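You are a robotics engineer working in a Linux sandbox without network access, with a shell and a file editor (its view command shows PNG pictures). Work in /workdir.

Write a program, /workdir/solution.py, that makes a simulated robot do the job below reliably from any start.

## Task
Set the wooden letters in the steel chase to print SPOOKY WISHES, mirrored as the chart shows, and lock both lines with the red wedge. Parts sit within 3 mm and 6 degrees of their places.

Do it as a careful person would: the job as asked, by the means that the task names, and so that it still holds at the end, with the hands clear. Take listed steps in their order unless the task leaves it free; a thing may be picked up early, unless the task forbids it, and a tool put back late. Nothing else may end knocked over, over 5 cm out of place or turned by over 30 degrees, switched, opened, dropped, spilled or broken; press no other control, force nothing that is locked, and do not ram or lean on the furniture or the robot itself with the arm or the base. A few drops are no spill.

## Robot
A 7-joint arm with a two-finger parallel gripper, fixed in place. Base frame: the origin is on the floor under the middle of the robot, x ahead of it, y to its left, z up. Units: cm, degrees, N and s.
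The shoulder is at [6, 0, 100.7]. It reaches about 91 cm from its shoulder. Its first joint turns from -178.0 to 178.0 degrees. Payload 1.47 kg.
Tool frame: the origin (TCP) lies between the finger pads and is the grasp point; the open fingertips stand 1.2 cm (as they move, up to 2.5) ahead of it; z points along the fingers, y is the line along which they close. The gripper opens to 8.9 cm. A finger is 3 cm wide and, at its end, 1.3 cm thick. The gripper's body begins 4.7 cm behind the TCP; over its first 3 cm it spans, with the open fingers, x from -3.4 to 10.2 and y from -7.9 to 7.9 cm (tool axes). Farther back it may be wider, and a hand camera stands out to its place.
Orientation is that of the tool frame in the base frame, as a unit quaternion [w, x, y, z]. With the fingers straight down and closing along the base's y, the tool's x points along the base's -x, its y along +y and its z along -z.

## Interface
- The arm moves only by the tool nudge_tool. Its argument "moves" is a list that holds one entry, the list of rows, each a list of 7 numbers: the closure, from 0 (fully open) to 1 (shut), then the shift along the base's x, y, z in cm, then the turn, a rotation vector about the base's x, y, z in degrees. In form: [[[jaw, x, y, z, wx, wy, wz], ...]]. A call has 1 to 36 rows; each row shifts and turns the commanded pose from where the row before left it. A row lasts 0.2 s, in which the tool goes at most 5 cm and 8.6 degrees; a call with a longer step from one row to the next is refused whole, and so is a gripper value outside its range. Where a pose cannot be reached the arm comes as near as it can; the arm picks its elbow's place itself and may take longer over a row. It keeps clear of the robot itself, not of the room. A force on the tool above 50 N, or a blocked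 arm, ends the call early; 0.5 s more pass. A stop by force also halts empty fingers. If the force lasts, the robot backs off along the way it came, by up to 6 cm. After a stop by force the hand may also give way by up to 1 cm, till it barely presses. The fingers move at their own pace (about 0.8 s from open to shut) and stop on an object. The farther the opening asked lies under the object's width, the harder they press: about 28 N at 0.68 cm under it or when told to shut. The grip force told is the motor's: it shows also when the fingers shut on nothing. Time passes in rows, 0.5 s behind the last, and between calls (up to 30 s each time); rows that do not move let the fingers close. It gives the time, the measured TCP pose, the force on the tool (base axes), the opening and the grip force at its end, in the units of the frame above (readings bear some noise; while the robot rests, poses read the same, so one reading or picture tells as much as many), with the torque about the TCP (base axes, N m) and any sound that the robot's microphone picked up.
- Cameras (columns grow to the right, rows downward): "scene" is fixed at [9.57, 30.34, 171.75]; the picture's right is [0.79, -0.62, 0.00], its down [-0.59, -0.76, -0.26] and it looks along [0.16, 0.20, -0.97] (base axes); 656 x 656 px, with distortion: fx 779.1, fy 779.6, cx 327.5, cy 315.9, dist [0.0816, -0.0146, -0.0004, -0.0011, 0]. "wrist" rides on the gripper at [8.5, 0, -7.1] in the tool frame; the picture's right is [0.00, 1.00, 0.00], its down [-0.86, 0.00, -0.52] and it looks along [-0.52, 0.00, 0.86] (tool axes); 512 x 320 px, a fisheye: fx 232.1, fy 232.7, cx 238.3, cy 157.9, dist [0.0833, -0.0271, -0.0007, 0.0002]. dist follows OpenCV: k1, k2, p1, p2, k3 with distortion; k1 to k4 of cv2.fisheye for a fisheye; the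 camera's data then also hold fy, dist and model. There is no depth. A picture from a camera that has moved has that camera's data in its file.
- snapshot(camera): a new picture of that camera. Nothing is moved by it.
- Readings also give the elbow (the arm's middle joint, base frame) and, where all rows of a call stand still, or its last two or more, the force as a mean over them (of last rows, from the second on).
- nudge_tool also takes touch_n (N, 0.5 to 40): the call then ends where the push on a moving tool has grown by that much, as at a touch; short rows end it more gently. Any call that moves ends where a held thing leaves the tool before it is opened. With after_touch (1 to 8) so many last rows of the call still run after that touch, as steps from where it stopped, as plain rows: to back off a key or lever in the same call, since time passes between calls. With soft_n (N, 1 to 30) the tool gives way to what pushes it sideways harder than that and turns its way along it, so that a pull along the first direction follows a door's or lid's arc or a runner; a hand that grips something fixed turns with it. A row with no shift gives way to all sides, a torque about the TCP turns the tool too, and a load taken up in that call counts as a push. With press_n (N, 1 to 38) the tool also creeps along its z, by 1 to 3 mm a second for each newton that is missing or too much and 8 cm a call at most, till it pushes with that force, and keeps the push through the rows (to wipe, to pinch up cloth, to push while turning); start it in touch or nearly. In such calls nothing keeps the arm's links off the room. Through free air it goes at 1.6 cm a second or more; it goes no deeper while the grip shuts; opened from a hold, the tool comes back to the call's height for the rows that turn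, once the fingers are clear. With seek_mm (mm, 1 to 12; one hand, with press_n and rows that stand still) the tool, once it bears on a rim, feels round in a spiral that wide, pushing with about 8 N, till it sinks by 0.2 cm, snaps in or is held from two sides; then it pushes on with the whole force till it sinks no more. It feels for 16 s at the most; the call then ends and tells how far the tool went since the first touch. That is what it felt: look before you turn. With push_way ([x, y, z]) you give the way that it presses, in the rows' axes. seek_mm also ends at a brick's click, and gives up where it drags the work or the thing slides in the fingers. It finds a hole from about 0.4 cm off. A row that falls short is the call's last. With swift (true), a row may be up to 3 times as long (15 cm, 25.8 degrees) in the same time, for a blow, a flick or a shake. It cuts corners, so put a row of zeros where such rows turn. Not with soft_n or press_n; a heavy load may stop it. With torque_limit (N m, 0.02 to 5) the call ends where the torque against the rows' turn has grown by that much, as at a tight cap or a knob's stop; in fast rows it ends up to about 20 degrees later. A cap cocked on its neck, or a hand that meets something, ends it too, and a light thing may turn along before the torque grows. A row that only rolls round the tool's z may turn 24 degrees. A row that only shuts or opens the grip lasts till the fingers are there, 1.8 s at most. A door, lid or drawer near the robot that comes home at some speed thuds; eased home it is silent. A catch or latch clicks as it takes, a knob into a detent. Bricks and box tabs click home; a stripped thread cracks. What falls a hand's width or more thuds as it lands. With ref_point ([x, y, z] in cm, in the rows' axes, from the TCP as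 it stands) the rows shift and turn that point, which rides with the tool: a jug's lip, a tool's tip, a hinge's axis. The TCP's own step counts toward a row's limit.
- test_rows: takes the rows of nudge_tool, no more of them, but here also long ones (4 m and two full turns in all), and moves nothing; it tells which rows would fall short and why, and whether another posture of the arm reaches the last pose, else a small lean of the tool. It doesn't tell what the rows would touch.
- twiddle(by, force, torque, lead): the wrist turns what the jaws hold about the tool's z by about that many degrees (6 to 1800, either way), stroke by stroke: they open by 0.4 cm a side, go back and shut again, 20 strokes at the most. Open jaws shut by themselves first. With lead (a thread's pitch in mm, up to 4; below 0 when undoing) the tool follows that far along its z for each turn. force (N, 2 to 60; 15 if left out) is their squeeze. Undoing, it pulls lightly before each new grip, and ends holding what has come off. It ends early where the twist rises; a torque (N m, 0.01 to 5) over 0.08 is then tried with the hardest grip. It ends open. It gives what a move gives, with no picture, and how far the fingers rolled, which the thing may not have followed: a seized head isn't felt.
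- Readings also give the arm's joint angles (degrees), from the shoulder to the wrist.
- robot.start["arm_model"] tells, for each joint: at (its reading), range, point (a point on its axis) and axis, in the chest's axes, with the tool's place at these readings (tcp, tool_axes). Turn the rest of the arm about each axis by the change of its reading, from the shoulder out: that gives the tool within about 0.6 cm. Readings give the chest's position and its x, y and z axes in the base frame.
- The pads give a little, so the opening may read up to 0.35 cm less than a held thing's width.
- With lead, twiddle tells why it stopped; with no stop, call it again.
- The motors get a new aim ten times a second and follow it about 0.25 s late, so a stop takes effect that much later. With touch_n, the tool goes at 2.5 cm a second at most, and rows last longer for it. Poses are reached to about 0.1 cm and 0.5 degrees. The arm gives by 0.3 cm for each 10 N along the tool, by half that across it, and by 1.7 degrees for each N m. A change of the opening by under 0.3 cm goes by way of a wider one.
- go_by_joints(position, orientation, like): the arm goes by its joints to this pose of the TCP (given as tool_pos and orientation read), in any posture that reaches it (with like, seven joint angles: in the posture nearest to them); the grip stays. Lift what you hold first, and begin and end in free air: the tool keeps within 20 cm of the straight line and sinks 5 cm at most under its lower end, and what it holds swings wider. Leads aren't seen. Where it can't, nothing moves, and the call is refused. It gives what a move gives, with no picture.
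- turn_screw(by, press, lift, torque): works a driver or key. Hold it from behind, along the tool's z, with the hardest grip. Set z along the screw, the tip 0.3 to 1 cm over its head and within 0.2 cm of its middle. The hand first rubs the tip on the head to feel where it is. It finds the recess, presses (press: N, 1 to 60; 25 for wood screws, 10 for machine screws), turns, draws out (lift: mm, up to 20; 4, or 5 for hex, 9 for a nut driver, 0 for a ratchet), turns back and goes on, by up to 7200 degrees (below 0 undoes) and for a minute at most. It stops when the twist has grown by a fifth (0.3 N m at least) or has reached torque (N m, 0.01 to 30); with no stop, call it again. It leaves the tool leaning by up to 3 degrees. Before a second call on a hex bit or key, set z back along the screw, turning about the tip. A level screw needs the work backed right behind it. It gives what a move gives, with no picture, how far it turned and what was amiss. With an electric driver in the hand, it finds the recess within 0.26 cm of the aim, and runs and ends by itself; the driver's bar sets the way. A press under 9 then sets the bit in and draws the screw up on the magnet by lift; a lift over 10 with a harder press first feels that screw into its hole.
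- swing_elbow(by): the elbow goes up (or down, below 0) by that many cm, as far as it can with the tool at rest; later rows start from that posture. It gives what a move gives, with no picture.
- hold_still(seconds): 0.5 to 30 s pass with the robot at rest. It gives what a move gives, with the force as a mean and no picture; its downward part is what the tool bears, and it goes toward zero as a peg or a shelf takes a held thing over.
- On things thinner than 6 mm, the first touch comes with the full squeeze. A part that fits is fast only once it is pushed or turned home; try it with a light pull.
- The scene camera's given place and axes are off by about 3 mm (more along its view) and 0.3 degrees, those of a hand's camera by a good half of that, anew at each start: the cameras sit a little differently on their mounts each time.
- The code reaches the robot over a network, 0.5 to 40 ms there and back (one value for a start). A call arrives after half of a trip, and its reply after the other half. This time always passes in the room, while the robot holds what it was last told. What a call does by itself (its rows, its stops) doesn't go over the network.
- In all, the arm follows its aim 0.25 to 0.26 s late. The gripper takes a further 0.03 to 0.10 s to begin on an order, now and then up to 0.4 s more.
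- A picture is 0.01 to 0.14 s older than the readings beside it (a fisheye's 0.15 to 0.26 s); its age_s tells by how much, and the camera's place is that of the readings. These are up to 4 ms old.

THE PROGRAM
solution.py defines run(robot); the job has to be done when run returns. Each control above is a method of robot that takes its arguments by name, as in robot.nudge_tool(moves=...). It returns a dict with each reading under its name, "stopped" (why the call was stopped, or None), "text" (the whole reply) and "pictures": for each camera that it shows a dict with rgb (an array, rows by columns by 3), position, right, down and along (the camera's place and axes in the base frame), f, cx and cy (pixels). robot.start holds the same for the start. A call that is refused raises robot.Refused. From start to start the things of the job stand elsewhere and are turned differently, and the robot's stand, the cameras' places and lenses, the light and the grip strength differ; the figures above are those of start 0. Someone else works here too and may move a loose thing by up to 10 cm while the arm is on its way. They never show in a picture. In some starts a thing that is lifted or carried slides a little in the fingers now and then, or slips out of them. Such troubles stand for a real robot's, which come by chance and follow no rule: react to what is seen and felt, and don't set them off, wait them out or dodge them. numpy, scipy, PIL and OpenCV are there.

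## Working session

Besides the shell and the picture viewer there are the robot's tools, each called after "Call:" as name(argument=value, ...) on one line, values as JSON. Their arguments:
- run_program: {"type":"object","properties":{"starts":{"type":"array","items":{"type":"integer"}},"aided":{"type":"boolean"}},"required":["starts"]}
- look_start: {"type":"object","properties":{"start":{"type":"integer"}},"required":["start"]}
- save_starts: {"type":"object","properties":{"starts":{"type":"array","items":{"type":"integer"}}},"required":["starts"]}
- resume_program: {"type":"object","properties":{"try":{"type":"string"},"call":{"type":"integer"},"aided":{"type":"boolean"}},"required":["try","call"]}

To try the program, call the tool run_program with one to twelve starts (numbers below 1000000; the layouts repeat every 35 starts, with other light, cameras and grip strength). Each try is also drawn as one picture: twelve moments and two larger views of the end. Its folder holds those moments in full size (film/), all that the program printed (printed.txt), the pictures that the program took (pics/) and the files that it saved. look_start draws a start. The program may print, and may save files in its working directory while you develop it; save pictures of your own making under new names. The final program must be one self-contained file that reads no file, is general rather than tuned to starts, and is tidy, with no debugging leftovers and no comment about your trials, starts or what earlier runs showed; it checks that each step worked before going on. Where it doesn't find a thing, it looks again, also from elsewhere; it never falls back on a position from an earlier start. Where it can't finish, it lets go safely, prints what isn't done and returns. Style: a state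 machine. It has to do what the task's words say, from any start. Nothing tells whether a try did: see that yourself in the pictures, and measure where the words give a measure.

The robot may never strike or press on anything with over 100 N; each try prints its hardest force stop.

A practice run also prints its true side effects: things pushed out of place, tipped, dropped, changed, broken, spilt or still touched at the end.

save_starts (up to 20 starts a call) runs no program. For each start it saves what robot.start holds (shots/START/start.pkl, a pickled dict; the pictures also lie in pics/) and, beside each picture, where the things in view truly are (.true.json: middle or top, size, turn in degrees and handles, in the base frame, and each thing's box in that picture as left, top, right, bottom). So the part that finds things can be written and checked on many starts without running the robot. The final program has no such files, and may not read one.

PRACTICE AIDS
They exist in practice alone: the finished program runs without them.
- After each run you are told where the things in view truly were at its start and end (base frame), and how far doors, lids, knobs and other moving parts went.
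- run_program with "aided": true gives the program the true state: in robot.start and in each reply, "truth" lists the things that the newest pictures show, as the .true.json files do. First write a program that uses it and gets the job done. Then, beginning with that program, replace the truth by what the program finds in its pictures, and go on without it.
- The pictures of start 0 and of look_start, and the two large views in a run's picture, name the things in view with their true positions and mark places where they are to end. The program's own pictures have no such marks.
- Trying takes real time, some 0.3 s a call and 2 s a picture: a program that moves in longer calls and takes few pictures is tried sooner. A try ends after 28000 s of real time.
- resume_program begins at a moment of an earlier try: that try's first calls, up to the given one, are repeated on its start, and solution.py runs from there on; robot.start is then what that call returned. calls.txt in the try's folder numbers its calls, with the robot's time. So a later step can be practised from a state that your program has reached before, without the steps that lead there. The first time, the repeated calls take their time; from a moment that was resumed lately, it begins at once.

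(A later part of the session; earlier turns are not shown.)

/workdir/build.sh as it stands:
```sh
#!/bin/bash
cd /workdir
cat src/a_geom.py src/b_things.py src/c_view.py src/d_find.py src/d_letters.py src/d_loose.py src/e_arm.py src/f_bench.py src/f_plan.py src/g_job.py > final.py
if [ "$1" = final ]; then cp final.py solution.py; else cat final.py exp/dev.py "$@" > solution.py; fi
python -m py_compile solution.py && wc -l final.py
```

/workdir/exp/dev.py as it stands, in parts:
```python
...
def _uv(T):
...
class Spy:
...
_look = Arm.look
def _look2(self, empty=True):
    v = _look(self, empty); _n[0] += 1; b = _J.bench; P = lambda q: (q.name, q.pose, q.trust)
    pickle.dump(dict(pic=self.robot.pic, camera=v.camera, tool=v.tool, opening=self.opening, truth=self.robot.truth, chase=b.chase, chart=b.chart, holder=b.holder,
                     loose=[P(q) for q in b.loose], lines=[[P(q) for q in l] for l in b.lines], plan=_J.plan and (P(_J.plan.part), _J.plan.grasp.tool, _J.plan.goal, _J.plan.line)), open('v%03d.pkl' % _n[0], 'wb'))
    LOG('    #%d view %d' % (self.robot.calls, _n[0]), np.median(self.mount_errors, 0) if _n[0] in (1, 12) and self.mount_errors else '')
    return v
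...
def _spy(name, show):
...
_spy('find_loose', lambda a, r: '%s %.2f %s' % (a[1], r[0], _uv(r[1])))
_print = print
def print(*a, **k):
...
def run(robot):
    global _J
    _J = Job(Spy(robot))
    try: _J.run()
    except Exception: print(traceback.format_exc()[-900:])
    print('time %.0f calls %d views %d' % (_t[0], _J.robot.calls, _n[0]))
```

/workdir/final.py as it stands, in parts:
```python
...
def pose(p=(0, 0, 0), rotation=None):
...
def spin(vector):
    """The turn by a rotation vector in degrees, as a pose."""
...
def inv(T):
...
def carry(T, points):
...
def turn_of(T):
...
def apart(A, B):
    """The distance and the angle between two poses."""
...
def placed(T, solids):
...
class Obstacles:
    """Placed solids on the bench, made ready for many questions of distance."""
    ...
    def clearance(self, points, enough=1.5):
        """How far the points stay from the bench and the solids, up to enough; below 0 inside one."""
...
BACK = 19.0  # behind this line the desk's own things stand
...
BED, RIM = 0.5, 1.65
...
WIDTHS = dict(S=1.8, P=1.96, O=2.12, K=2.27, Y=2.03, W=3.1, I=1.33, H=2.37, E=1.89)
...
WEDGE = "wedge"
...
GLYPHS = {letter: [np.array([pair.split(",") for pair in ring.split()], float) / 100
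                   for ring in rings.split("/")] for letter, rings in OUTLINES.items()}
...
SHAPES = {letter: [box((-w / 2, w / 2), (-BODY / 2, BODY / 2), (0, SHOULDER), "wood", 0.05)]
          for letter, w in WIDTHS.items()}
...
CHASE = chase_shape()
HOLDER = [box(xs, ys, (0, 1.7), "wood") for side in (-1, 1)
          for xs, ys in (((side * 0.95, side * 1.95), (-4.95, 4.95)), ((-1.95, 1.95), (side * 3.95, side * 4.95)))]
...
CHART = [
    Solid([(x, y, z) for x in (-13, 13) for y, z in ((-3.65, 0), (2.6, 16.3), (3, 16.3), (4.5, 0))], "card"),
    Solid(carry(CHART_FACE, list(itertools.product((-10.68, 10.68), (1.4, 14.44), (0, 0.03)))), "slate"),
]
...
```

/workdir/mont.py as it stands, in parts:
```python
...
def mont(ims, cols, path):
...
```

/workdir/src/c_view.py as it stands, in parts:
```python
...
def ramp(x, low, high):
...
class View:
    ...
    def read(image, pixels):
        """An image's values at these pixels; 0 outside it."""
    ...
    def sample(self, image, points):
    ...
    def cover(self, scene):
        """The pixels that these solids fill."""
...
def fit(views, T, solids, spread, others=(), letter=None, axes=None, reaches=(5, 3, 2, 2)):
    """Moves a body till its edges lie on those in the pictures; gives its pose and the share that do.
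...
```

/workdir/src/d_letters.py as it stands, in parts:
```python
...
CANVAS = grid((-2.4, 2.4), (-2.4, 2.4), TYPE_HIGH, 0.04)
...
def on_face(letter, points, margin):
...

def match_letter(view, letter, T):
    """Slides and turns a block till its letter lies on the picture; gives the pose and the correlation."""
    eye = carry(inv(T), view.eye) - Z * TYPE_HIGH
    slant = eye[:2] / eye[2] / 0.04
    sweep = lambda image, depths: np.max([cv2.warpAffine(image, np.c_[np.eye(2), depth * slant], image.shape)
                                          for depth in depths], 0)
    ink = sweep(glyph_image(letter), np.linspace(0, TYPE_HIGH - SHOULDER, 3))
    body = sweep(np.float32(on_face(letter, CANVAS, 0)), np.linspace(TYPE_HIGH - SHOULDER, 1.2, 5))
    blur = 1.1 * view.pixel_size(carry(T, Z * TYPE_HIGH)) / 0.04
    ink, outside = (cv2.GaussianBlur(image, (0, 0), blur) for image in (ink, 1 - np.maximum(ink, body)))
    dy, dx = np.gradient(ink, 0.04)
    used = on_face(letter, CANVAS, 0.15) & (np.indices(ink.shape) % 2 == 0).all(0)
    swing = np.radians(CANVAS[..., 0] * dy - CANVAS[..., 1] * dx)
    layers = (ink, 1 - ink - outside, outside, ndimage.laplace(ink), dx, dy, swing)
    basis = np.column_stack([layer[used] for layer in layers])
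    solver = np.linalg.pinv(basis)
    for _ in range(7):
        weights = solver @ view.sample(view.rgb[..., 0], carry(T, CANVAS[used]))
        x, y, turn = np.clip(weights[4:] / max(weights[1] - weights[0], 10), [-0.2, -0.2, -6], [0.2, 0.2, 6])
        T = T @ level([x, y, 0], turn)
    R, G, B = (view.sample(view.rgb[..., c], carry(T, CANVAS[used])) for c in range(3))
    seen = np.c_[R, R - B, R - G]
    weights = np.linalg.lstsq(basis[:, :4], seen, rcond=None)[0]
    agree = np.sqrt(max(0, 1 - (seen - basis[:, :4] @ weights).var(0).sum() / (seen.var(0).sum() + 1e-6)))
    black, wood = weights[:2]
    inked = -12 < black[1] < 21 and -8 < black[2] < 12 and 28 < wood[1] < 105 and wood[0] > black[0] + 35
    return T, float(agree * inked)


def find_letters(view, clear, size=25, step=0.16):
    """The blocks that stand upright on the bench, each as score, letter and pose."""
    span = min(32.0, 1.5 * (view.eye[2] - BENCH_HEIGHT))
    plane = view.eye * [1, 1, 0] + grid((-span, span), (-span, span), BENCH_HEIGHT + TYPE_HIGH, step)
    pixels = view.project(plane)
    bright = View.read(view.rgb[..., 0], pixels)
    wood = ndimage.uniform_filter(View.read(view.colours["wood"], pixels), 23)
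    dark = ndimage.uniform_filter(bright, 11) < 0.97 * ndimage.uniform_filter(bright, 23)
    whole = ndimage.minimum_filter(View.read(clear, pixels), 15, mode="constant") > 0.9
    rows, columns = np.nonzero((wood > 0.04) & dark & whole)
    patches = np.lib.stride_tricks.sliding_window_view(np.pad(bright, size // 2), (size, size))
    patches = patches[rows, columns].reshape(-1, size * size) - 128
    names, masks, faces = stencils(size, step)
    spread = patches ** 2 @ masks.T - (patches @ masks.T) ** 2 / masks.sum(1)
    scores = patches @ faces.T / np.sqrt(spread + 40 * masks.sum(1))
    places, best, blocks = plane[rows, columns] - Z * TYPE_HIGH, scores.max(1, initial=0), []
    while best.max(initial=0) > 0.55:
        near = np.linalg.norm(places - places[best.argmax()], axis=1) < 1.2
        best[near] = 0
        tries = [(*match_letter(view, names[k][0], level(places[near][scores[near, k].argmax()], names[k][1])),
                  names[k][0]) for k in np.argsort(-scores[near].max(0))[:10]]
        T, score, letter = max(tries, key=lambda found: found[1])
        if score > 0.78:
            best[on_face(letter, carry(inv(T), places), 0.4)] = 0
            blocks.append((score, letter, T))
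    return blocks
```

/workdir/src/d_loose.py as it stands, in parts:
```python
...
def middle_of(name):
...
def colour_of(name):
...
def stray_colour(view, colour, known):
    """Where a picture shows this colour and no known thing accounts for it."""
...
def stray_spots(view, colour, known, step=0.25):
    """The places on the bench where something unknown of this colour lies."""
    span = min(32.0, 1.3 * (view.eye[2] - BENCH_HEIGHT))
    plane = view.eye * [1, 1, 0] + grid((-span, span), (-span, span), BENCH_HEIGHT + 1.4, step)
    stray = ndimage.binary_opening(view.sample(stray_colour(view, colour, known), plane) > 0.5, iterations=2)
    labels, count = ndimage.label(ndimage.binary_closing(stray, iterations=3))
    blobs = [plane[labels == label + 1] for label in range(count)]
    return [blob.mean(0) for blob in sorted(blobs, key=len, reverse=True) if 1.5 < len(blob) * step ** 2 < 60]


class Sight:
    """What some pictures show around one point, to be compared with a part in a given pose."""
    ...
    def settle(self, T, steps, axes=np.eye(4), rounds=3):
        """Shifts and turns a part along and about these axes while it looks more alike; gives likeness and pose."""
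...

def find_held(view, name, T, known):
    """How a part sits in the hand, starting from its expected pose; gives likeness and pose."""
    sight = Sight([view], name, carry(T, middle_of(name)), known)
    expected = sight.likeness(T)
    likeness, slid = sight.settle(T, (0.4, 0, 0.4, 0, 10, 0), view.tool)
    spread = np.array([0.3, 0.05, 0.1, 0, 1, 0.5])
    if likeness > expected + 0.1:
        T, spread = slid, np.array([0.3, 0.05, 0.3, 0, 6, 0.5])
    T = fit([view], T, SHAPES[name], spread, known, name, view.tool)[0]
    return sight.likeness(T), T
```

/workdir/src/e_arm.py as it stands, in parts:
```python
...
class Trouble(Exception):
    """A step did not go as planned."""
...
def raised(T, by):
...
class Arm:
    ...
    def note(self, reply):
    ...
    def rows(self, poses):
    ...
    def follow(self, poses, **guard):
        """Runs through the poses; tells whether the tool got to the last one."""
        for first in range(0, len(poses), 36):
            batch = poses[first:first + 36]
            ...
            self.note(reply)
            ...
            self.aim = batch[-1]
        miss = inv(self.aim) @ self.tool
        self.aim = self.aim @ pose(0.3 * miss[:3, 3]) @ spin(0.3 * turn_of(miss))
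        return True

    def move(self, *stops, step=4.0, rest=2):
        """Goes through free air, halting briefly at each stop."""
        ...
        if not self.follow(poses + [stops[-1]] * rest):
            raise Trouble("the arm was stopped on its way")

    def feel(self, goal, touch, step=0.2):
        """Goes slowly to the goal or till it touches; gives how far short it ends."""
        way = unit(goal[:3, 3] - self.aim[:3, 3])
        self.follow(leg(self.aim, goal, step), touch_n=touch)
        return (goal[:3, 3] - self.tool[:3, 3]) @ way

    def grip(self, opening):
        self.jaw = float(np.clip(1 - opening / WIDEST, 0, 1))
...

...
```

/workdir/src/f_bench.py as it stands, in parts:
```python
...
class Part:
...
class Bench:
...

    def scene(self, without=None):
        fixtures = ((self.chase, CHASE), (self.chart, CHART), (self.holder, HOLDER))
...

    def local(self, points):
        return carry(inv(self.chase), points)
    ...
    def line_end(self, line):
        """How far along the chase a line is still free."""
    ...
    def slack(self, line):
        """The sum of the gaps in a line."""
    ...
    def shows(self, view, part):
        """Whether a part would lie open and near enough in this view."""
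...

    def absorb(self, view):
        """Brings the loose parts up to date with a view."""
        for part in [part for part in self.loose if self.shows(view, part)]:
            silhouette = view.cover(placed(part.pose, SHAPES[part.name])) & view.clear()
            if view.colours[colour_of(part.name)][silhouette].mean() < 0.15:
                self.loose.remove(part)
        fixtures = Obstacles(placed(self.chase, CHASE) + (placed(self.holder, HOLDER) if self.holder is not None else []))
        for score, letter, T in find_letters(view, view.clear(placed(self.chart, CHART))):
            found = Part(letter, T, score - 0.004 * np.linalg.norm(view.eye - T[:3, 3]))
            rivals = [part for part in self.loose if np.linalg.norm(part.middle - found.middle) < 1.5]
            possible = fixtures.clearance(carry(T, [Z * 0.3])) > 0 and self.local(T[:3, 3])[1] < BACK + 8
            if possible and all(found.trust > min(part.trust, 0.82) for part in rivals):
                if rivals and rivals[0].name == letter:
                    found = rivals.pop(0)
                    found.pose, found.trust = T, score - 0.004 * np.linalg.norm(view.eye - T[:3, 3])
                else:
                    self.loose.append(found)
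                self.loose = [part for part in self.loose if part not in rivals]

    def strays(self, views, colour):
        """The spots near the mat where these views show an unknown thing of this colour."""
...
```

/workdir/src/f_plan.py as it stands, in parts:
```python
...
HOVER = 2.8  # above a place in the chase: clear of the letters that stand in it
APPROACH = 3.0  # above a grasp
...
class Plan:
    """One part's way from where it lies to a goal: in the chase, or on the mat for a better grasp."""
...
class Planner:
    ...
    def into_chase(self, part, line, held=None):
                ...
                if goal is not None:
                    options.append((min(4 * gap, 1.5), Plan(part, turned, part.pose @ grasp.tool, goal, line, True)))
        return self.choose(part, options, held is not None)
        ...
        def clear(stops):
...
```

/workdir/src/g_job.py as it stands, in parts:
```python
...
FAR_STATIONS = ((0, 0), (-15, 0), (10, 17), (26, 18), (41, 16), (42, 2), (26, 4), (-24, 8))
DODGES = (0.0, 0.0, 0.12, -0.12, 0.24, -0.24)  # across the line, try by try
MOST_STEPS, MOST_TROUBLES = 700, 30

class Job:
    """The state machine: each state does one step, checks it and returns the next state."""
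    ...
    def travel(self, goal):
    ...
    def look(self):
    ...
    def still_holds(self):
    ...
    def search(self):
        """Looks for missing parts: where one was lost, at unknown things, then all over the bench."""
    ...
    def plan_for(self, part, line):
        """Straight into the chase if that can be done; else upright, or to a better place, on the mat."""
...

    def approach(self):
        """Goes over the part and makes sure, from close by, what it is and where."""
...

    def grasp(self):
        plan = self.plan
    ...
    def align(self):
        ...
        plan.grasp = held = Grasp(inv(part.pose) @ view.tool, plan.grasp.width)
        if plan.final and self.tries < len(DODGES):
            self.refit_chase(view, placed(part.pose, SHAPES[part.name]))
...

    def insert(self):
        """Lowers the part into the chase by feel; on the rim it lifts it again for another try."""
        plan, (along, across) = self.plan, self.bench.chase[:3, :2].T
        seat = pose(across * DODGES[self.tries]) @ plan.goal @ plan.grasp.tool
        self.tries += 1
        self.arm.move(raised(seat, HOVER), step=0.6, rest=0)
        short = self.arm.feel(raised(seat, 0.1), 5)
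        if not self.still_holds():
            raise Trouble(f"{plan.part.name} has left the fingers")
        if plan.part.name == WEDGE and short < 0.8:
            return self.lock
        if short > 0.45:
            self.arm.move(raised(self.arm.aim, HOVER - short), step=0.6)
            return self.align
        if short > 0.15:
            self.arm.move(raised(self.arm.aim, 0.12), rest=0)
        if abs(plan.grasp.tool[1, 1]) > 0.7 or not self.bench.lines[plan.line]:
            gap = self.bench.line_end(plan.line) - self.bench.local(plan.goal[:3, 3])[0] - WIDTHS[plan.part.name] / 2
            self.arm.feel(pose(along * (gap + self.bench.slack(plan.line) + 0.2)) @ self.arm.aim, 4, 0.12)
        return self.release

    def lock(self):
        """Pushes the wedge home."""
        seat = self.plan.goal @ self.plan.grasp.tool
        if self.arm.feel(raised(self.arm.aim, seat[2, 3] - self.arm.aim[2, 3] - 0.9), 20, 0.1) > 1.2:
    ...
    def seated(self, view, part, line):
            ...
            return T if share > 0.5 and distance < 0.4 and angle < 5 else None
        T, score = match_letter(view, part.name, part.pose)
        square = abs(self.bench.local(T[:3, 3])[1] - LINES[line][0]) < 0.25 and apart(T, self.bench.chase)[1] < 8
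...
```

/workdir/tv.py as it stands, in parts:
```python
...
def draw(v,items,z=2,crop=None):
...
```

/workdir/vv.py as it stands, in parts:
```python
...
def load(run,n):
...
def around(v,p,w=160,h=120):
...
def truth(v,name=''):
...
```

View /workdir/m.png

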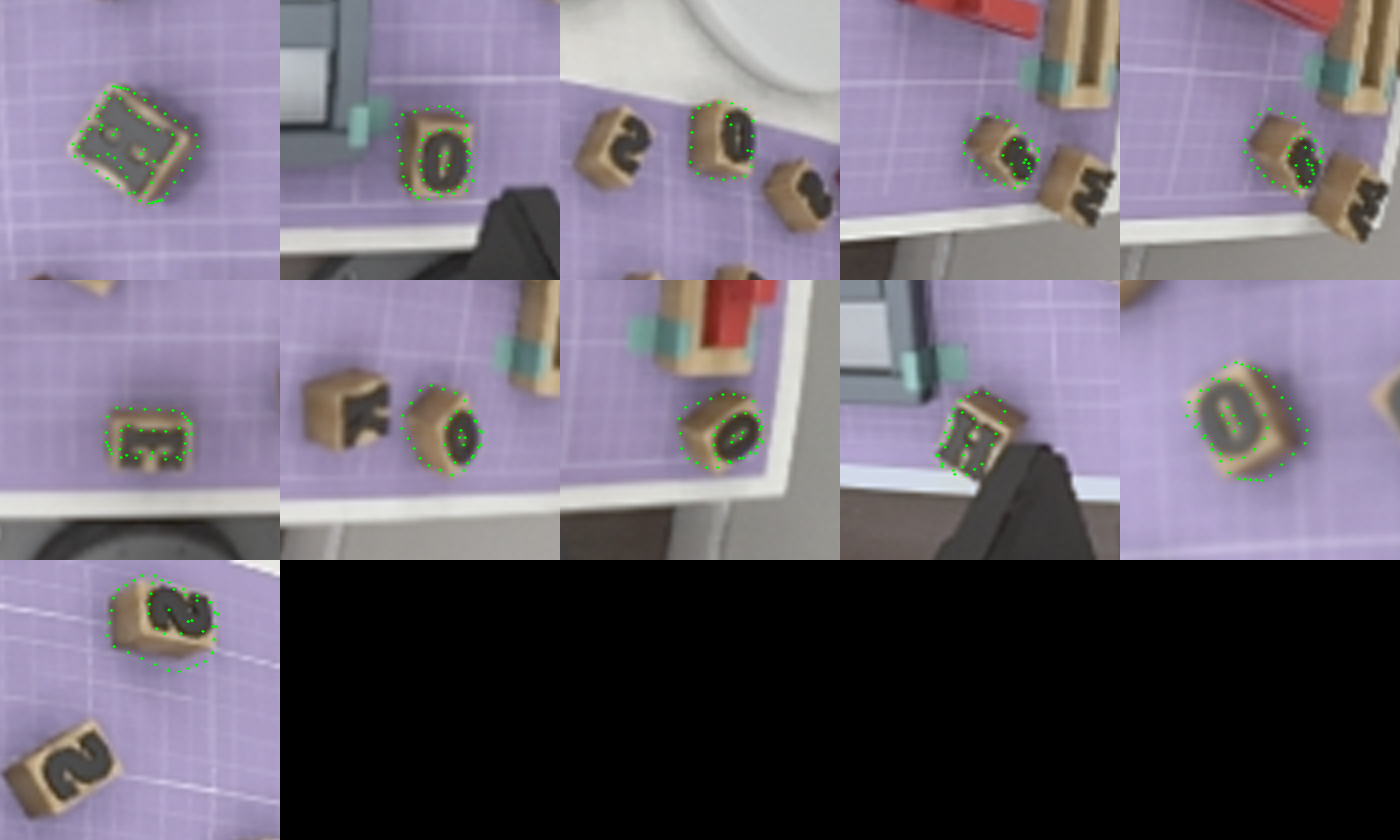

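```bash
cd /workdir && python - <<'EOF'
s=open('src/d_letters.py').read()
s=s.replace('''def match_letter(view, letter, T):
    """Slides and turns a block till its letter lies on the picture; gives the pose and the correlation."""''','''def match_letter(view, letter, T, margin=0.15):
    """Slides and turns a block till its letter lies on the picture; gives the pose and the correlation.

    So much of a margin round the block's face is compared too.
    """''')
s=s.replace("used = on_face(letter, CANVAS, 0.15) & (np.indices(ink.shape) % 2 == 0).all(0)","used = on_face(letter, CANVAS, margin) & (np.indices(ink.shape) % 2 == 0).all(0)")
s=s.replace("inked = -12 < black[1] < 21 and -8 < black[2] < 12 and 28 < wood[1] < 105 and wood[0] > black[0] + 35","inked = -12 < black[1] < 23 and -8 < black[2] < 13 and 20 < wood[1] < 105 and wood[0] > black[0] + 25")
open('src/d_letters.py','w').write(s)
EOF
grep -A4 '^APPROACH' runs/011_start0/log.txt | grep view | head -4
cat > t4.py <<'EOF'
from vv import *
ims=[]
for n,mg in ((11,.15),(11,-.05),(16,-.05),(17,-.05),(12,-.05)):
    v=load('011_start0',n); (nm,P,_),G,goal,line=v.c['plan']
    if n==12: P=v.tool@inv(G)
    t=time.time(); r=sorted([(match_letter(v,l,P@spin(Z*a),mg)[1],l,a) for l in GLYPHS for a in (0,90,180,270)],reverse=True)
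    T=match_letter(v,nm,P,mg)[0]
    print(n,mg,[(round(a,3),b,c) for a,b,c in r[:4]],round(time.time()-t,1),carry(inv(v.c['chase']),T[:3,3]))
    ims.append(draw(v,[(T,SHAPES[nm],nm,())],3,around(v,T[:3,3],130,130)))
mont(ims,5,'m.png')
EOF
python t4.py
```

```text
    #33 view 11 
    #166 view 53 
    #212 view 62 
    #254 view 71 
11 0.15 [(0.915, 'S', 0), (0.895, 'S', 180), (0.727, 'E', 180), (0.712, 'Y', 180)] 0.3 [10.72 -1.5  -0.  ]
11 -0.05 [(0.915, 'S', 0), (0.883, 'S', 180), (0.674, 'Y', 180), (0.663, 'E', 180)] 0.2 [10.72 -1.51 -0.  ]
16 -0.05 [(0.852, 'S', 0), (0.845, 'S', 180), (0.0, 'Y', 270), (0.0, 'Y', 180)] 0.2 [6.12 2.49 0.5 ]
17 -0.05 [(0.937, 'S', 0), (0.918, 'S', 180), (0.601, 'I', 0), (0.601, 'I', 180)] 0.2 [6.13 2.36 0.5 ]
12 -0.05 [(0.0, 'Y', 270), (0.0, 'Y', 180), (0.0, 'Y', 90), (0.0, 'Y', 0)] 0.3 [5.7  2.41 3.26]
```

View /workdir/m.png

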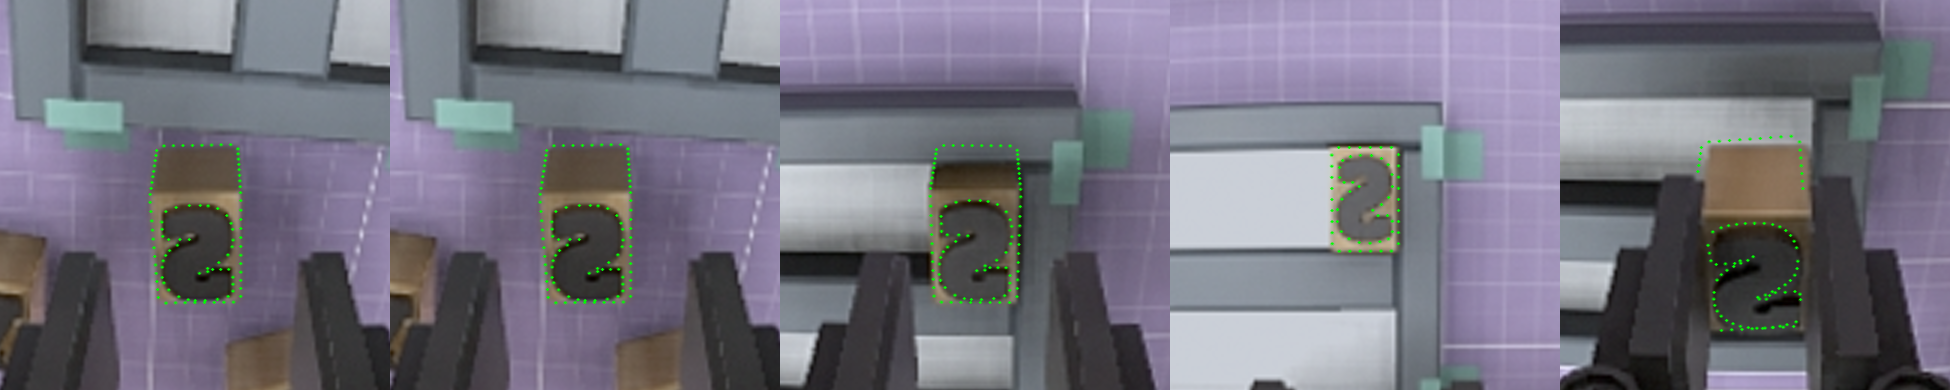

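```bash
cd /workdir && cat > ed.py <<'EOF'
def sub(path, old, new, count=1):
    p='/workdir/src/'+path if '/' not in path else path
    s=open(p).read()
    assert s.count(old)>=1, (path, old[:60])
    assert count!=1 or s.count(old)==1, ('many',path, old[:60])
    open(p,'w').write(s.replace(old,new))
def between(path, start, end, new):
    p='/workdir/src/'+path
    s=open(p).read(); i=s.index(start); j=s.index(end,i+1) if end else len(s)
    open(p,'w').write(s[:i]+new+s[j:])
EOF
python - <<'EOF'
from ed import *
between('d_letters.py','    R, G, B = (view.sample','def find_letters','''    R, G, B = (view.sample(view.rgb[..., c], carry(T, CANVAS[used])) for c in range(3))
    seen, flat = np.c_[R, R - B, R - G], basis[:, :4]
    weights = np.linalg.lstsq(flat, seen, rcond=None)[0]
    x, y = CANVAS[used, :2].T * (flat @ weights)[:, 0]
    shaded = np.c_[flat, x, y]
    unexplained = seen - shaded @ np.linalg.lstsq(shaded, seen, rcond=None)[0]
    agree = np.sqrt(max(0, 1 - unexplained.var(0).sum() / (seen.var(0).sum() + 1e-6)))
    black, wood = weights[:2] / max(weights[1, 0], 30)
    inked = black[0] < 0.75 and abs(black[1]) < 0.14 and abs(black[2]) < 0.08 and 0.16 < wood[1] < 0.6
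    return T, float(agree * inked)


def read_block(view, T):
    """The letter that an upright block near this pose shows best, as score, letter and pose."""
    tries = [(*match_letter(view, letter, T @ spin(Z * turn)), letter) for letter in GLYPHS for turn in range(0, 360, 90)]
    T, score, letter = max(tries, key=lambda found: found[1])
    return score, letter, T


''')
between('d_loose.py','def find_held',None,'''def find_held(view, name, T, known):
    """How a part sits in the hand, starting from its expected pose; gives likeness and pose."""
    sight = Sight([view], name, carry(T, middle_of(name)), known)
    likeness, slid = sight.settle(T, (0.4, 0, 0.4, 0, 10, 0), view.tool)
    if likeness < sight.likeness(T) + 0.1:
        slid = T
    slid = fit([view], slid, SHAPES[name], (0.3, 0.05, 0.3, 0, 6, 0), known, name, view.tool)[0]
    distance, angle = apart(T, slid)
    if distance > 0.35 or angle > 5:
        T = slid
    return sight.likeness(T), T


''')
sub('d_loose.py','''    stray = ndimage.binary_opening(view.sample(stray_colour(view, colour, known), plane) > 0.5, iterations=2)
    labels, count = ndimage.label(ndimage.binary_closing(stray, iterations=3))
''','''    stray = view.sample(stray_colour(view, colour, known), plane) > 0.5
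    labels, count = ndimage.label(ndimage.binary_opening(ndimage.binary_closing(stray, iterations=4), iterations=2))
''')
sub('e_arm.py','''        miss = inv(self.aim) @ self.tool
        self.aim = self.aim @ pose(0.3 * miss[:3, 3]) @ spin(0.3 * turn_of(miss))
        return True
''','''        return True
''')
sub('e_arm.py','''            raise Trouble("the arm was stopped on its way")
''','''            raise Trouble("the arm was stopped on its way")
        if rest:
            miss = inv(self.aim) @ self.tool
            share = 0.3 + 0.7 * ramp(np.linalg.norm(miss[:3, 3]), 0.2, 0.4)
            self.aim = self.aim @ pose(share * miss[:3, 3]) @ spin(share * turn_of(miss))
''')
sub('e_arm.py','''    def grip(self, opening):''','''    def seek(self):
        """Feels round on a rim for the opening, and presses down into it."""
        self.note(self.robot.nudge_tool(moves=[self.rows([self.aim])], press_n=8, seek_mm=4, push_way=[0, 0, -1]))
        self.aim = self.tool

    def grip(self, opening):''')
between('f_bench.py','    def absorb','    def strays','''    def absorb(self, view):
        """Brings the loose parts up to date with a view."""
        for part in [part for part in self.loose if self.shows(view, part)]:
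            silhouette = view.cover(placed(part.pose, SHAPES[part.name])) & view.clear()
            if (view.colours[colour_of(part.name)] + view.colours["ink"])[silhouette].mean() < 0.25:
                self.loose.remove(part)
        fixtures = Obstacles(self.fixtures())
        for score, letter, T in find_letters(view, view.clear(placed(self.chart, CHART))):
            found = Part(letter, T, score - 0.004 * np.linalg.norm(view.eye - T[:3, 3]))
            rivals = [part for part in self.loose if np.linalg.norm(part.middle - found.middle) < 1.5]
            possible = fixtures.clearance(carry(T, [Z * 0.3])) > 0 and self.local(T[:3, 3])[1] < BACK + 8
            if possible and all(found.trust > min(part.trust, 0.82) for part in rivals):
                if not rivals:
                    self.loose.append(found)
                for part in rivals[:1]:
                    part.name, part.pose, part.trust = found.name, found.pose, found.trust
                self.loose = [part for part in self.loose if part not in rivals[1:]]

''')
between('f_bench.py','    def scene','    def local','''    def fixtures(self):
        return [(T, solid) for T, solids in ((self.chase, CHASE), (self.chart, CHART), (self.holder, HOLDER))
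                if T is not None for solid in solids]

    def scene(self, without=None):
        parts = self.loose + self.lines[0] + self.lines[1] + [self.wedge]
        return self.fixtures() + [(part.pose, solid) for part in parts if part not in (None, without)
                                  for solid in SHAPES[part.name]]

''')
between('g_job.py','    def approach','    def grasp','''    def confirm(self, view, part):
        """Whether a close view shows the part where it is thought to be; corrects its pose and name."""
        others = self.bench.scene(part)
        if part.name != WEDGE and part.upright:
            score, name, T = read_block(view, part.pose)
            if score > 0.8:
                part.name, part.pose = name, T
            return score > 0.8
        part.pose = fit([view], part.pose, SHAPES[part.name], (0.3, 0.3, 0, 0, 0, 3), others, part.name)[0]
        return Sight([view], part.name, part.middle, others).likeness(part.pose) > 0.5

    def approach(self):
        """Goes over the part and makes sure, from close by, what it is and where."""
        part, name = self.plan.part, self.plan.part.name
        self.arm.grip(self.plan.opening)
        self.travel(raised(self.plan.pick, APPROACH))
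        view = self.look()
        if part in self.bench.loose and not self.confirm(view, part):
            self.bench.loose.remove(part)
        if part not in self.bench.loose:
            self.leads.append(part.middle)
            return self.choose
        self.plan = part.name == name and self.plan_for(part, self.plan.line)
        if not self.plan:
            return self.choose
        distance, angle = apart(self.arm.aim, raised(self.plan.pick, APPROACH))
        self.tries += 1
        return self.grasp if distance < 2.5 and angle < 25 or self.tries > 3 else self.approach

''')
between('g_job.py','    def insert','    def lock','''    def insert(self):
        """Lowers the part into the chase by feel, and slides a letter up to the one before it."""
        plan, arm, bench = self.plan, self.arm, self.bench
        seat = plan.goal @ plan.grasp.tool
        self.tries += 1
        arm.move(raised(seat, HOVER), step=0.6, rest=0)
        short = arm.feel(raised(seat, 0.1), 3)
        if 0.45 < short < RIM and plan.part.name != WEDGE:
            arm.seek()
            short = arm.tool[2, 3] - seat[2, 3] - 0.1
        if not self.still_holds():
            raise Trouble(f"{plan.part.name} has left the fingers")
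        if plan.part.name == WEDGE and short < 0.8:
            return self.lock
        if short > 0.45:
            arm.move(raised(arm.aim, HOVER - short), step=0.6)
            return self.align
        if abs(plan.grasp.tool[1, 1]) > 0.7 or not bench.lines[plan.line]:
            front = bench.local((arm.tool @ inv(plan.grasp.tool))[:3, 3])[0] + WIDTHS[plan.part.name] / 2
            gap = bench.line_end(plan.line) + bench.slack(plan.line) - front
            arm.feel(pose(bench.chase[:3, 0] * (gap + 0.3)) @ arm.aim, 4, 0.12)
        return self.release

''')
sub('g_job.py','plan.final and self.tries < len(DODGES)','plan.final and self.tries < 3')
sub('g_job.py','DODGES = (0.0, 0.0, 0.12, -0.12, 0.24, -0.24)  # across the line, try by try\n','')
sub('g_job.py','T, score = match_letter(view, part.name, part.pose)','T, score = match_letter(view, part.name, part.pose, -0.05)')
sub('f_plan.py','options.append((min(4 * gap, 1.5), Plan(','options.append((min(4 * gap, 1.5) + 0.5 * abs(turned.tool[0, 1]), Plan(')
sub('/workdir/exp/dev.py',"_print = print","_spy('read_block', lambda a, r: '%.2f %s %s flip %.3f' % (r[0], r[1], _uv(r[2]), r[0] - match_letter(a[0], r[1], r[2] @ spin(Z * 180))[1]))\n_print = print")
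sub('/workdir/exp/dev.py',"    _J = Job(Spy(robot))\n","    global MOST_TROUBLES\n    MOST_TROUBLES = 8\n    _J = Job(Spy(robot))\n")
EOF
python t4.py; ./build.sh; cat > lg.sh <<'EOF'
#!/bin/bash
# compact view of a log: states on one line, with notable lines kept
d=$(ls -td /workdir/runs/*$1* | head -1); echo $d
python - $d/log.txt <<'PY'
import sys,re
out='';last=None;call=''
for l in open(sys.argv[1]):
    l=l.rstrip()
    m=re.match(r'\s+#(\d+) (\S+)',l)
    if m:
        call=m.group(1)
        if 'SHORT' in l or 'thud' in l or 'click' in l or 'above' in l or 'blocked' in l or 'left' in l or 'leave' in l: out+=' {'+l.strip()[:150]+'}'
        elif ' n1  ' in l and ('stopped' in l): out+='*'
        continue
    if l.startswith('PRINT'): out+=' <<#'+call+l[5:]+'>>'; continue
    if l.startswith('  slack'): out+='('+l.split()[1]+')'; continue
    if 'find_held' in l:
        if not re.search(r'moved \[[-0. ]*\] \[[-0. ]*\]',l): out+='['+l.strip()[10:]+']'
        continue
    if 'read_block' in l:
        w=l.split(); out+='['+w[1]+w[2]+(' f'+w[-1] if w[2]=='S' else '')+']'; continue
    if 'find_loose' in l: out+='['+' '.join(l.split()[1:3])+']'; continue
    if l.startswith('  plan'):
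        if last=='APPROACH':
            m=re.search(r'G \[.*?\] yaw (\S+) tilt (\S+)',l); out+='%s%d%s'%('x' if abs(abs(float(m.group(1)))-90)<45 else '|',round(float(m.group(2))),'>mat' if 'False' in l else '')
        continue
    if l.startswith('  loose'): out+=' '+l[l.index('missing'):]; continue
    if l.startswith(' '): continue
    w=l.split(); last=w[0]
    if w[0]=='APPROACH': out+='\n#'+call+' '+w[1]+' '
    elif w[0] not in('CHOOSE','BRING','RELEASE','GRASP'): out+=' '+w[0].lower()[:5]
print(out)
PY
EOF
chmod +x lg.sh
```

```text
11 0.15 [(0.927, 'S', 0), (0.91, 'S', 180), (0.773, 'I', 180), (0.769, 'I', 0)] 0.3 [10.72 -1.5  -0.  ]
11 -0.05 [(0.936, 'S', 0), (0.92, 'S', 180), (0.69, 'E', 180), (0.683, 'I', 0)] 0.3 [10.72 -1.51 -0.  ]
16 -0.05 [(0.873, 'S', 0), (0.867, 'S', 180), (0.58, 'Y', 0), (0.573, 'Y', 180)] 0.3 [6.12 2.49 0.5 ]
17 -0.05 [(0.944, 'S', 0), (0.931, 'S', 180), (0.604, 'I', 0), (0.604, 'I', 180)] 0.3 [6.13 2.36 0.5 ]
12 -0.05 [(0.607, 'P', 180), (0.589, 'S', 0), (0.523, 'S', 180), (0.476, 'W', 90)] 0.2 [5.7  2.41 3.26]
1699 final.py
```

Call:
run_program(starts=[0], aided=true)

```text
start 0: the program ran to its end; ended at 2713 s after 974 calls; force stops 0; side effects: none; picture: runs/013_start0/film.png
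truly, at the start (base frame, cm): letter s block middle [32.0, 42.9, 76.2], turned 135.0 degrees; letter p block middle [39.2, 52.6, 76.2], turned 106.0 degrees; letter o block middle [37.9, 64.2, 76.2], turned -40.0 degrees; letter o block middle [37.2, 40.9, 76.2], turned -156.0 degrees; letter k block middle [36.4, 56.6, 76.2], turned 55.0 degrees; letter y block middle [21.0, 52.9, 76.2], turned 39.0 degrees; letter w block middle [53.0, 49.0, 76.2], turned 176.0 degrees; letter i block middle [35.3, 68.5, 76.2], turned 122.0 degrees; letter s block middle [22.5, 58.1, 76.2], turned 51.0 degrees; letter h block middle [28.0, 56.5, 76.2], turned 158.0 degrees; letter e block middle [32.7, 61.2, 76.2], turned 66.0 degrees; letter s block middle [30.0, 49.5, 76.2], turned 74.0 degrees; locking wedge middle [44.2, 48.1, 77.0], turned 93.0 degrees
truly, at the end (base frame, cm): letter s block middle [21.7, 64.0, 76.7], turned -45.0 degrees; letter p block middle [20.4, 65.4, 76.7], turned -45.0 degrees; letter o block middle [19.0, 66.8, 76.7], turned -45.0 degrees; letter o block middle [17.5, 68.3, 76.7], turned -45.0 degrees; letter k block middle [15.9, 69.8, 76.7], turned -45.0 degrees; letter y block middle [21.0, 52.9, 76.2], turned 39.0 degrees; letter w block middle [53.0, 49.0, 76.2], turned 176.0 degrees; letter i block middle [35.3, 68.5, 76.2], turned 122.0 degrees; letter s block middle [22.5, 58.1, 76.2], turned 51.0 degrees; letter h block middle [28.0, 56.5, 76.2], turned 158.0 degrees; letter e block middle [32.7, 61.2, 76.2], turned 66.0 degrees; letter s block middle [30.0, 49.5, 76.2], turned 74.0 degrees; locking wedge middle [44.2, 48.1, 77.0], turned 93.0 degrees; type chart middle [20.7, 79.4, 83.1], turned -35.0 degrees; pen pot middle [48.4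, 67.5, 79.9], turned 135.0 degrees
truly, parts that move: desk lamp switch slides from 0 (shut) to 2 (open) mm: -0 at the start, -0 to -0 on the way, -0 at the end
Not finished. Set so far: SPOOK / -; the wedge is not in.
time 2713 calls 974 views 354
```

```bash
cd /workdir && ./lg.sh
```

```text
/workdir/runs/013_start0
 locat surve missing ['wedge'] searc[wedge 0.85] missing []
#23 S [0.93S f0.005]|0 align[0.79 moved [0.28 0.01 0.25] [-0.   -4.69 -0.  ]] inser check(0.06)
#41 P [0.94P]|0 align inser check(-0.01)
#59 O [0.88O]x20 align inser* check(2.15) close check(0.29) close check(0.29)
#101 O [0.92O]|0 align[0.83 moved [ 0.13 -0.    0.19] [ 0.   -6.91 -0.  ]] inser check(0.60) close check(0.06)
#129 K [0.96K]|10 align[0.79 moved [-0.4  -0.   -0.03] [0.   7.95 0.  ]] inser* check(-0.06)
#148 Y [0.76Y]|10
#152 Y [0.78P]|30 searc missing []
#162 Y [0.75Y]|10 searc missing []
#169 Y [0.76Y]|10 searc missing []
#175 Y [0.77I]|10 searc missing []
#180 Y [0.77Y]|10 searc missing []
#185 Y [0.75Y]|10 searc missing []
#190 Y [0.78Y]|10 searc missing []
#195 Y [0.76Y]|10 searc missing []
#200 Y [0.77I]|10 searc missing []
#205 Y [0.76Y]|10 searc missing []
#210 Y [0.77I]|10 searc missing []
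#215 Y [0.79I]|10 searc missing []
#220 Y [0.77I]|10 searc missing []
#225 Y [0.77I]|10 searc missing []
#230 Y [0.75Y]|10 searc missing []
#235 Y [0.77I]|10 searc missing []
#240 Y [0.77I]|10 searc missing []
#245 Y [0.77I]|10 searc missing []
#250 Y [0.77Y]|10 searc missing []
#255 Y [0.76Y]|10 searc missing []
#260 Y [0.78I]|10 searc missing []
#265 Y [0.75Y]|10 searc missing []
#270 Y [0.77Y]|10 searc missing []
#275 Y [0.76I]|10 searc missing []
#280 Y [0.75Y]|10 searc missing []
#285 Y [0.75Y]|10 searc missing []
#290 Y [0.77I]|10 searc missing []
#295 Y [0.79I]|10 searc missing []
#300 Y [0.76Y]|10 searc missing []
#305 Y [0.75Y]|10 searc missing []
#310 Y [0.78I]|10 searc missing []
#315 Y [0.76Y]|10 searc missing []
#320 Y [0.76Y]|10 searc missing []
#325 Y [0.76Y]|10 searc missing []
#330 Y [0.77Y]|10 searc missing []
#335 Y [0.77Y]|10 searc missing []
#340 Y [0.75I]|10 searc missing []
#345 Y [0.76Y]|10 searc missing []
#350 Y [0.77I]|10 searc missing []
#355 Y [0.72Y]|10 searc missing []
#360 Y [0.79I]|10 searc missing []
#365 Y [0.78I]|10 searc missing []
#370 Y [0.78Y]|10 searc missing []
#375 Y [0.80I]|10 searc missing []
#380 Y [0.74Y]|10 searc missing []
#385 Y [0.75Y]|10 searc missing []
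#390 Y [0.77Y]|10 searc missing []
#395 Y [0.78I]|10 searc missing []
#400 Y [0.77I]|10 searc missing []
#405 Y [0.76I]|10 searc missing []
#410 Y [0.74Y]|10 searc missing []
#415 Y [0.77Y]|10 searc missing []
#420 Y [0.76Y]|10 searc missing []
#425 Y [0.81I] searc missing []
#431 Y [0.75Y]|10 searc missing []
#437 Y [0.77I]|10 searc missing []
#442 Y [0.79I]|10 searc missing []
#447 Y [0.76I]|10 searc missing []
#452 Y [0.76Y]|10 searc missing []
#457 Y [0.78I]|10 searc missing []
#462 Y [0.76I]|10 searc missing []
#467 Y [0.76Y]|10 searc missing []
#472 Y [0.79I]|10 searc missing []
#477 Y [0.76Y]|10 searc missing []
#482 Y [0.77I]|10 searc missing []
#487 Y [0.77Y]|10 searc missing []
#492 Y [0.79Y]|10 searc missing []
#497 Y [0.76Y]|10 searc missing []
#502 Y [0.76Y]|10 searc missing []
#507 Y [0.77I]|10 searc missing []
#512 Y [0.75I]|10 searc missing []
#517 Y [0.76Y]|10 searc missing []
#522 Y [0.78Y]|10 searc missing []
#527 Y [0.74Y]|10 searc missing []
#532 Y [0.77I]|10 searc missing []
#537 Y [0.75I]|10 searc missing []
#542 Y [0.76Y]|10 searc missing []
#547 Y [0.78Y]|10 searc missing []
#552 Y [0.77Y]|10 searc missing []
#557 Y [0.78I]|10 searc missing []
#562 Y [0.77Y]|10 searc missing []
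#567 Y [0.77Y]|10 searc missing []
#572 Y [0.76Y]|10 searc missing []
#577 Y [0.78I]|10 searc missing []
#582 Y [0.77Y]|10 searc missing []
#587 Y [0.75Y]|10 searc missing []
#592 Y [0.79I]|10 searc missing []
#597 Y [0.77Y]|10 searc missing []
#602 Y [0.78Y]|10 searc missing []
#607 Y [0.77I]|10 searc missing []
#612 Y [0.78Y]|10 searc missing []
#617 Y [0.73Y]|10 searc missing []
#622 Y [0.77I]|10 searc missing []
#627 Y [0.76Y]|10 searc missing []
#632 Y [0.77I]|10 searc missing []
#637 Y [0.77I]|10 searc missing []
#642 Y [0.76Y]|10 searc missing []
#647 Y [0.75Y]|10 searc missing []
#652 Y [0.76I]|10 searc missing []
#657 Y [0.78Y]|10 searc missing []
#662 Y [0.74Y]|10 searc missing []
#667 Y [0.77Y]|10 searc missing []
#672 Y [0.76Y]|10 searc missing []
#677 Y [0.77I]|10 searc missing []
#682 Y [0.78I]|10 searc missing []
#687 Y [0.75Y]|10 searc missing []
#692 Y [0.78Y]|10 searc missing []
#697 Y [0.77I]|10 searc missing []
#702 Y [0.77I]|10 searc missing []
#707 Y [0.78I]|10 searc missing []
#712 Y [0.77Y]|10 searc missing []
#717 Y [0.74Y]|10 searc missing []
#722 Y [0.78I]|10 searc missing []
#727 Y [0.76Y]|10 searc missing []
#732 Y [0.77I]|10 searc missing []
#737 Y [0.77Y]|10 searc missing []
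#742 Y [0.76Y]|10 searc missing []
#747 Y [0.74Y]|10 searc missing []
#752 Y [0.75Y]|10 searc missing []
#757 Y [0.76I]|10 searc missing []
#762 Y [0.78Y]|10 searc missing []
#767 Y [0.76Y]|10 searc missing []
#772 Y [0.77Y]|10 searc missing []
#777 Y [0.77Y]|10 searc missing []
#782 Y [0.78I]|10 searc missing []
#787 Y [0.75Y]|10 searc missing []
#792 Y [0.78Y]|10 searc missing []
#797 Y [0.75I]|10 searc missing []
#802 Y [0.74Y]|10 searc missing []
#807 Y [0.73Y]|10 searc missing []
#812 Y [0.75I]|10 searc missing []
#817 Y [0.77Y]|10 searc missing []
#822 Y [0.77Y]|10 searc missing []
#827 Y [0.77Y]|10 searc missing []
#832 Y [0.77I]|10 searc missing []
#837 Y [0.74Y]|10 searc missing []
#842 Y [0.77Y]|10 searc missing []
#847 Y [0.77I]|10 searc missing []
#852 Y [0.74Y]|10 searc missing []
#857 Y [0.75Y]|10 searc missing []
#862 Y [0.76I]|10 searc missing []
#867 Y [0.75Y]|10 searc missing []
#872 Y [0.76Y]|10 searc missing []
#877 Y [0.79I]|10 searc missing []
#882 Y [0.76Y]|10 searc missing []
#887 Y [0.79Y]|10 searc missing []
#892 Y [0.76Y]|10 searc missing []
#898 Y [0.79I]|10 searc missing []
#903 Y [0.75Y]|10 searc missing []
#908 Y [0.76I]|10 searc missing []
#913 Y [0.77I]|10 searc missing []
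#918 Y [0.75Y]|10 searc missing []
#923 Y [0.76I]|10 searc missing []
#928 Y [0.78Y]|10 searc missing []
#933 Y [0.76Y]|10 searc missing []
#938 Y [0.75Y]|10 searc missing []
#943 Y [0.75Y]|10 searc missing []
#948 Y [0.77Y]|10 searc missing []
#953 Y [0.77Y]|10 searc missing []
#958 Y [0.78I]|10 searc missing []
#963 Y [0.76I]|10 searc missing []
#968 Y [0.76I]|10 searc missing [] retir <<#974 Not finished. Set so far: SPOOK / -; the wedge is not in.>> <<#974 time 2713 calls 974 views 354>>
```

```bash
cd /workdir && rm -rf runs/013_start0/pics && sed -i 's/^print(out)$/o=out.split("\\n"); print("\\n".join(x[:400] for x in o[:32]+o[32:][-3:]))/' lg.sh && python - <<'EOF'
from ed import *
sub('/workdir/exp/dev.py',"    v = _look(self, empty); _n[0] += 1;","    assert _n[0] < 150, 'too many views'\n    v = _look(self, empty); _n[0] += 1;")
EOF
grep -n -B2 'find_held\|read_block' runs/013_start0/log.txt | grep 'view\|find_held\|read_block' | head -24 | cut -c1-110 | paste - - | sed 's/[0-9]*[-:] *//g' | cut -c1-150; sed -n '/#59 /,/#101 /p' runs/013_start0/log.txt | cut -c1-130 | grep -v view | head -50
```

```text
#27 view 9 	read_block 0.93 S [28.43 5.47 0.  ] yaw 179.8 tilt 0 flip 0.005
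#34 view 10 	find_held 0.79 moved [0.28 0.01 0.25] [0.   4.69 0.  ]
#45 view 12 [ 0.    0.21 0.  ]	read_block 0.94 P [26.56  6.71 0.  ] yaw 152.1 tilt 0 flip 0.358
#52 view 13 	find_held 0.79 moved [0. 0. 0.] [0. 0. 0.]
#63 view 15 	read_block 0.88 O [17.35 13.86  0.  ] yaw 177.2 tilt 0 flip 0.000
#71 view 16 	find_held 0.80 moved [0. 0. 0.] [0. 0. 0.]
#105 view 22 	read_block 0.92 O [33.49 3.02 0.  ] yaw 109.4 tilt 0 flip 0.001
#112 view 23 	find_held 0.83 moved [ 0.13 0.    0.19] [ 0.   6.91 0.  ]
#133 view 26 	read_block 0.96 K [21.81  7.63 0.  ] yaw 99.9 tilt 0 flip 0.049
#140 view 27 	find_held 0.79 moved [0.4  0.   0.03] [0.   7.95 0.  ]
#152 view 29 	read_block 0.76 Y [13.38 6.02 0.  ] yaw 85.0 tilt 0 flip 0.238
#156 view 30 	read_block 0.78 P [42.15  1.76 0.  ] yaw 38.9 tilt 0 flip 0.782
  slack -0.01
CHOOSE P
  plan O [17.24 13.97  0.  ] yaw -173.2 tilt 0 | G [-0.   -0.28  3.5 ] yaw -90.0 tilt 20.0 op 3.5 | goal [-0.01  2.35  0.5 ] yaw 0
APPROACH O
    #61 117s n1  [3.59 2.39 7.25] yaw 179.8 tilt 180 F [-1.  1. -1.] op 3.51 J [121  76 101]  
    #62 122s n20  [17.2  13.63  6.42] yaw -83.5 tilt 160 F [-0. -0.  0.] op 3.51 J [133  42 -12]  
      read_block 0.88 O [17.35 13.86  0.  ] yaw -177.2 tilt 0 flip 0.000
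  plan O [17.35 13.86  0.  ] yaw -177.2 tilt 0 | G [-0.   -0.28  3.5 ] yaw -90.0 tilt 20.0 op 3.5 | goal [-0.01  2.35  0.5 ] yaw 0
GRASP O
    #65 125s n6  [17.38 13.53  6.46] yaw -87.0 tilt 160 F [-0. -1. -0.] op 3.51 J [131  42  -8]  
    #66 128s n9 5 [17.33 13.59  3.59] yaw -87.0 tilt 160 F [-1.  1.  1.] op 3.51 J [133  40  -8]  
    #67 129s n1  [17.33 13.59  3.57] yaw -87.3 tilt 160 F [0. 0. 1.] op 2.12 J [133  40  -8]  
    #68 131s n5  [17.4  13.44  6.44] yaw -87.2 tilt 160 F [-0.  0.  1.] op 2.12 J [131  42  -8]  
BRING O
    #70 135s n19  [-0.    2.04  6.9 ] yaw -90.2 tilt 160 F [-0. -0. -1.] op 2.12 J [125  44  17]  
ALIGN O
      find_held 0.80 moved [0. 0. 0.] [0. 0. 0.]
  plan O [0.04 2.37 3.43] yaw -0.1 tilt 0 | G [ 0.   -0.28  3.5 ] yaw -90.0 tilt 20.0 op 0.0 | goal [-0.01  2.35  0.5 ] yaw 0.0 ti
INSERT O
    #73 136s n2  [0.03 2.12 6.94] yaw -90.1 tilt 160 F [ 0. -1. -0.] op 2.12 J [125  44  17]  
    #74 139s n14 3 [0.05 1.98 5.11] yaw -90.1 tilt 160 F [-0. -1.  0.] op 2.12 J [126  43  16] stopped in row 11: the force on the
    #75 142s n1  [-0.02  1.95  4.05] yaw -90.5 tilt 160 F [-0. -1. -0.] op 2.11 J [127  42  16] stopped in row 1: it sank and bear
RELEASE O
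    #76 144s n1  [-0.02  1.95  4.05] yaw -90.5 tilt 160 F [ 1. -0. -0.] op 2.69 J [127  42  16]  
    #77 146s n7  [0.13 2.07 6.94] yaw -90.5 tilt 160 F [ 0.  1. -0.] op 2.69 J [125  45  17]  
CHECK O
  slack 2.15
CLOSE_GAP O
    #79 147s n1  [0.12 2.06 6.94] yaw -90.6 tilt 160 F [-1.  0. -0.] op 0.0 J [125  45  17]  
    #81 149s n7  [-3.15  2.24  6.67] yaw -90.2 tilt 170 F [-0. -1. -0.] op 0.0 J [129  62  21]  
    #82 151s n8 4 [-2.98  2.28  3.88] yaw -90.2 tilt 170 F [ 1. -1.  1.] op 0.0 J [130  60  21]  
    #83 155s n18 5 [-0.38  2.29  3.95] yaw -89.7 tilt 170 F [ 1. -0.  1.] op 0.0 J [129  57  16]  
    #84 156s n2  [-0.57  2.34  3.95] yaw -89.7 tilt 170 F [ 1.  0. -0.] op 0.0 J [129  57  17]  
    #85 158s n5  [-0.57  2.28  6.77] yaw -89.7 tilt 170 F [ 0.  1. -0.] op 0.0 J [128  60  17]  
    #86 159s n1  [-0.58  2.29  6.76] yaw -89.7 tilt 170 F [ 0. -0.  0.] op 4.98 J [128  60  17]  
CHECK O
    #89 162s n8  [ 2.33 -2.75 11.86] yaw -90.0 tilt 158 F [-0. -0. -0.] op 4.98 J [118  41  16]  
  slack 0.29
CLOSE_GAP O
    #91 167s n1  [ 2.36 -2.88 11.85] yaw -90.1 tilt 158 F [ 0. -1.  1.] op 0.0 J [118  41  16]  
    #93 169s n8  [-1.08  2.22  6.8 ] yaw -90.1 tilt 170 F [-0.  1.  0.] op 0.0 J [128  60  18]  
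    #94 171s n9 4 [-1.13  2.2   4.05] yaw -90.1 tilt 170 F [-0. -0.  0.] op 0.0 J [130  58  18]  
    #95 173s n6 5 [-0.47  2.36  3.93] yaw -90.1 tilt 170 F [1. 0. 0.] op 0.0 J [129  57  17]  
    #96 174s n2  [-0.6   2.19  3.96] yaw -90.1 tilt 170 F [-0. -0.  1.] op 0.0 J [129  58  17]  
    #97 176s n5  [-0.67  2.35  6.83] yaw -90.1 tilt 170 F [0. 1. 0.] op 0.0 J [128  60  17]  
    #98 177s n1  [-0.65  2.26  6.77] yaw -90.1 tilt 170 F [ 0.  1. -0.] op 5.04 J [128  60  17]  
CHECK O
    #100 179s n8  [ 2.11 -3.09 11.84] yaw -90.0 tilt 158 F [ 0.  1. -1.] op 5.04 J [118  41  16]  
```

```bash
cd /workdir && cat > t4.py <<'EOF'
from vv import *
ims=[]
for n in (10,13,23,27,29,30,31,32):
    v=load('013_start0',n); (nm,P,_),G,goal,line=v.c['plan']
    if n<28: P=v.tool@inv(G)
    ims.append(draw(v,[(P,SHAPES[nm],nm,())],3,around(v,carry(P,Z),150,150)))
    print(n,[(x['name'][7],x['tilt'],x['foot_top_z']) for x in truth(v,'letter') if x['centre'][2]>77.5],P[2,3].round(2))
mont(ims,4,'m.png')
EOF
python t4.py
```

```text
10 [('s', 0, [78.3, 80.6])] 78.11
13 [('p', 0, [78.3, 80.6])] 78.26
23 [('o', 0, [78.3, 80.7])] 78.22
27 [('k', 1, [78.3, 80.7])] 78.5
29 [] 75.0
30 [] 75.0
31 [] 75.0
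32 [] 75.0
```

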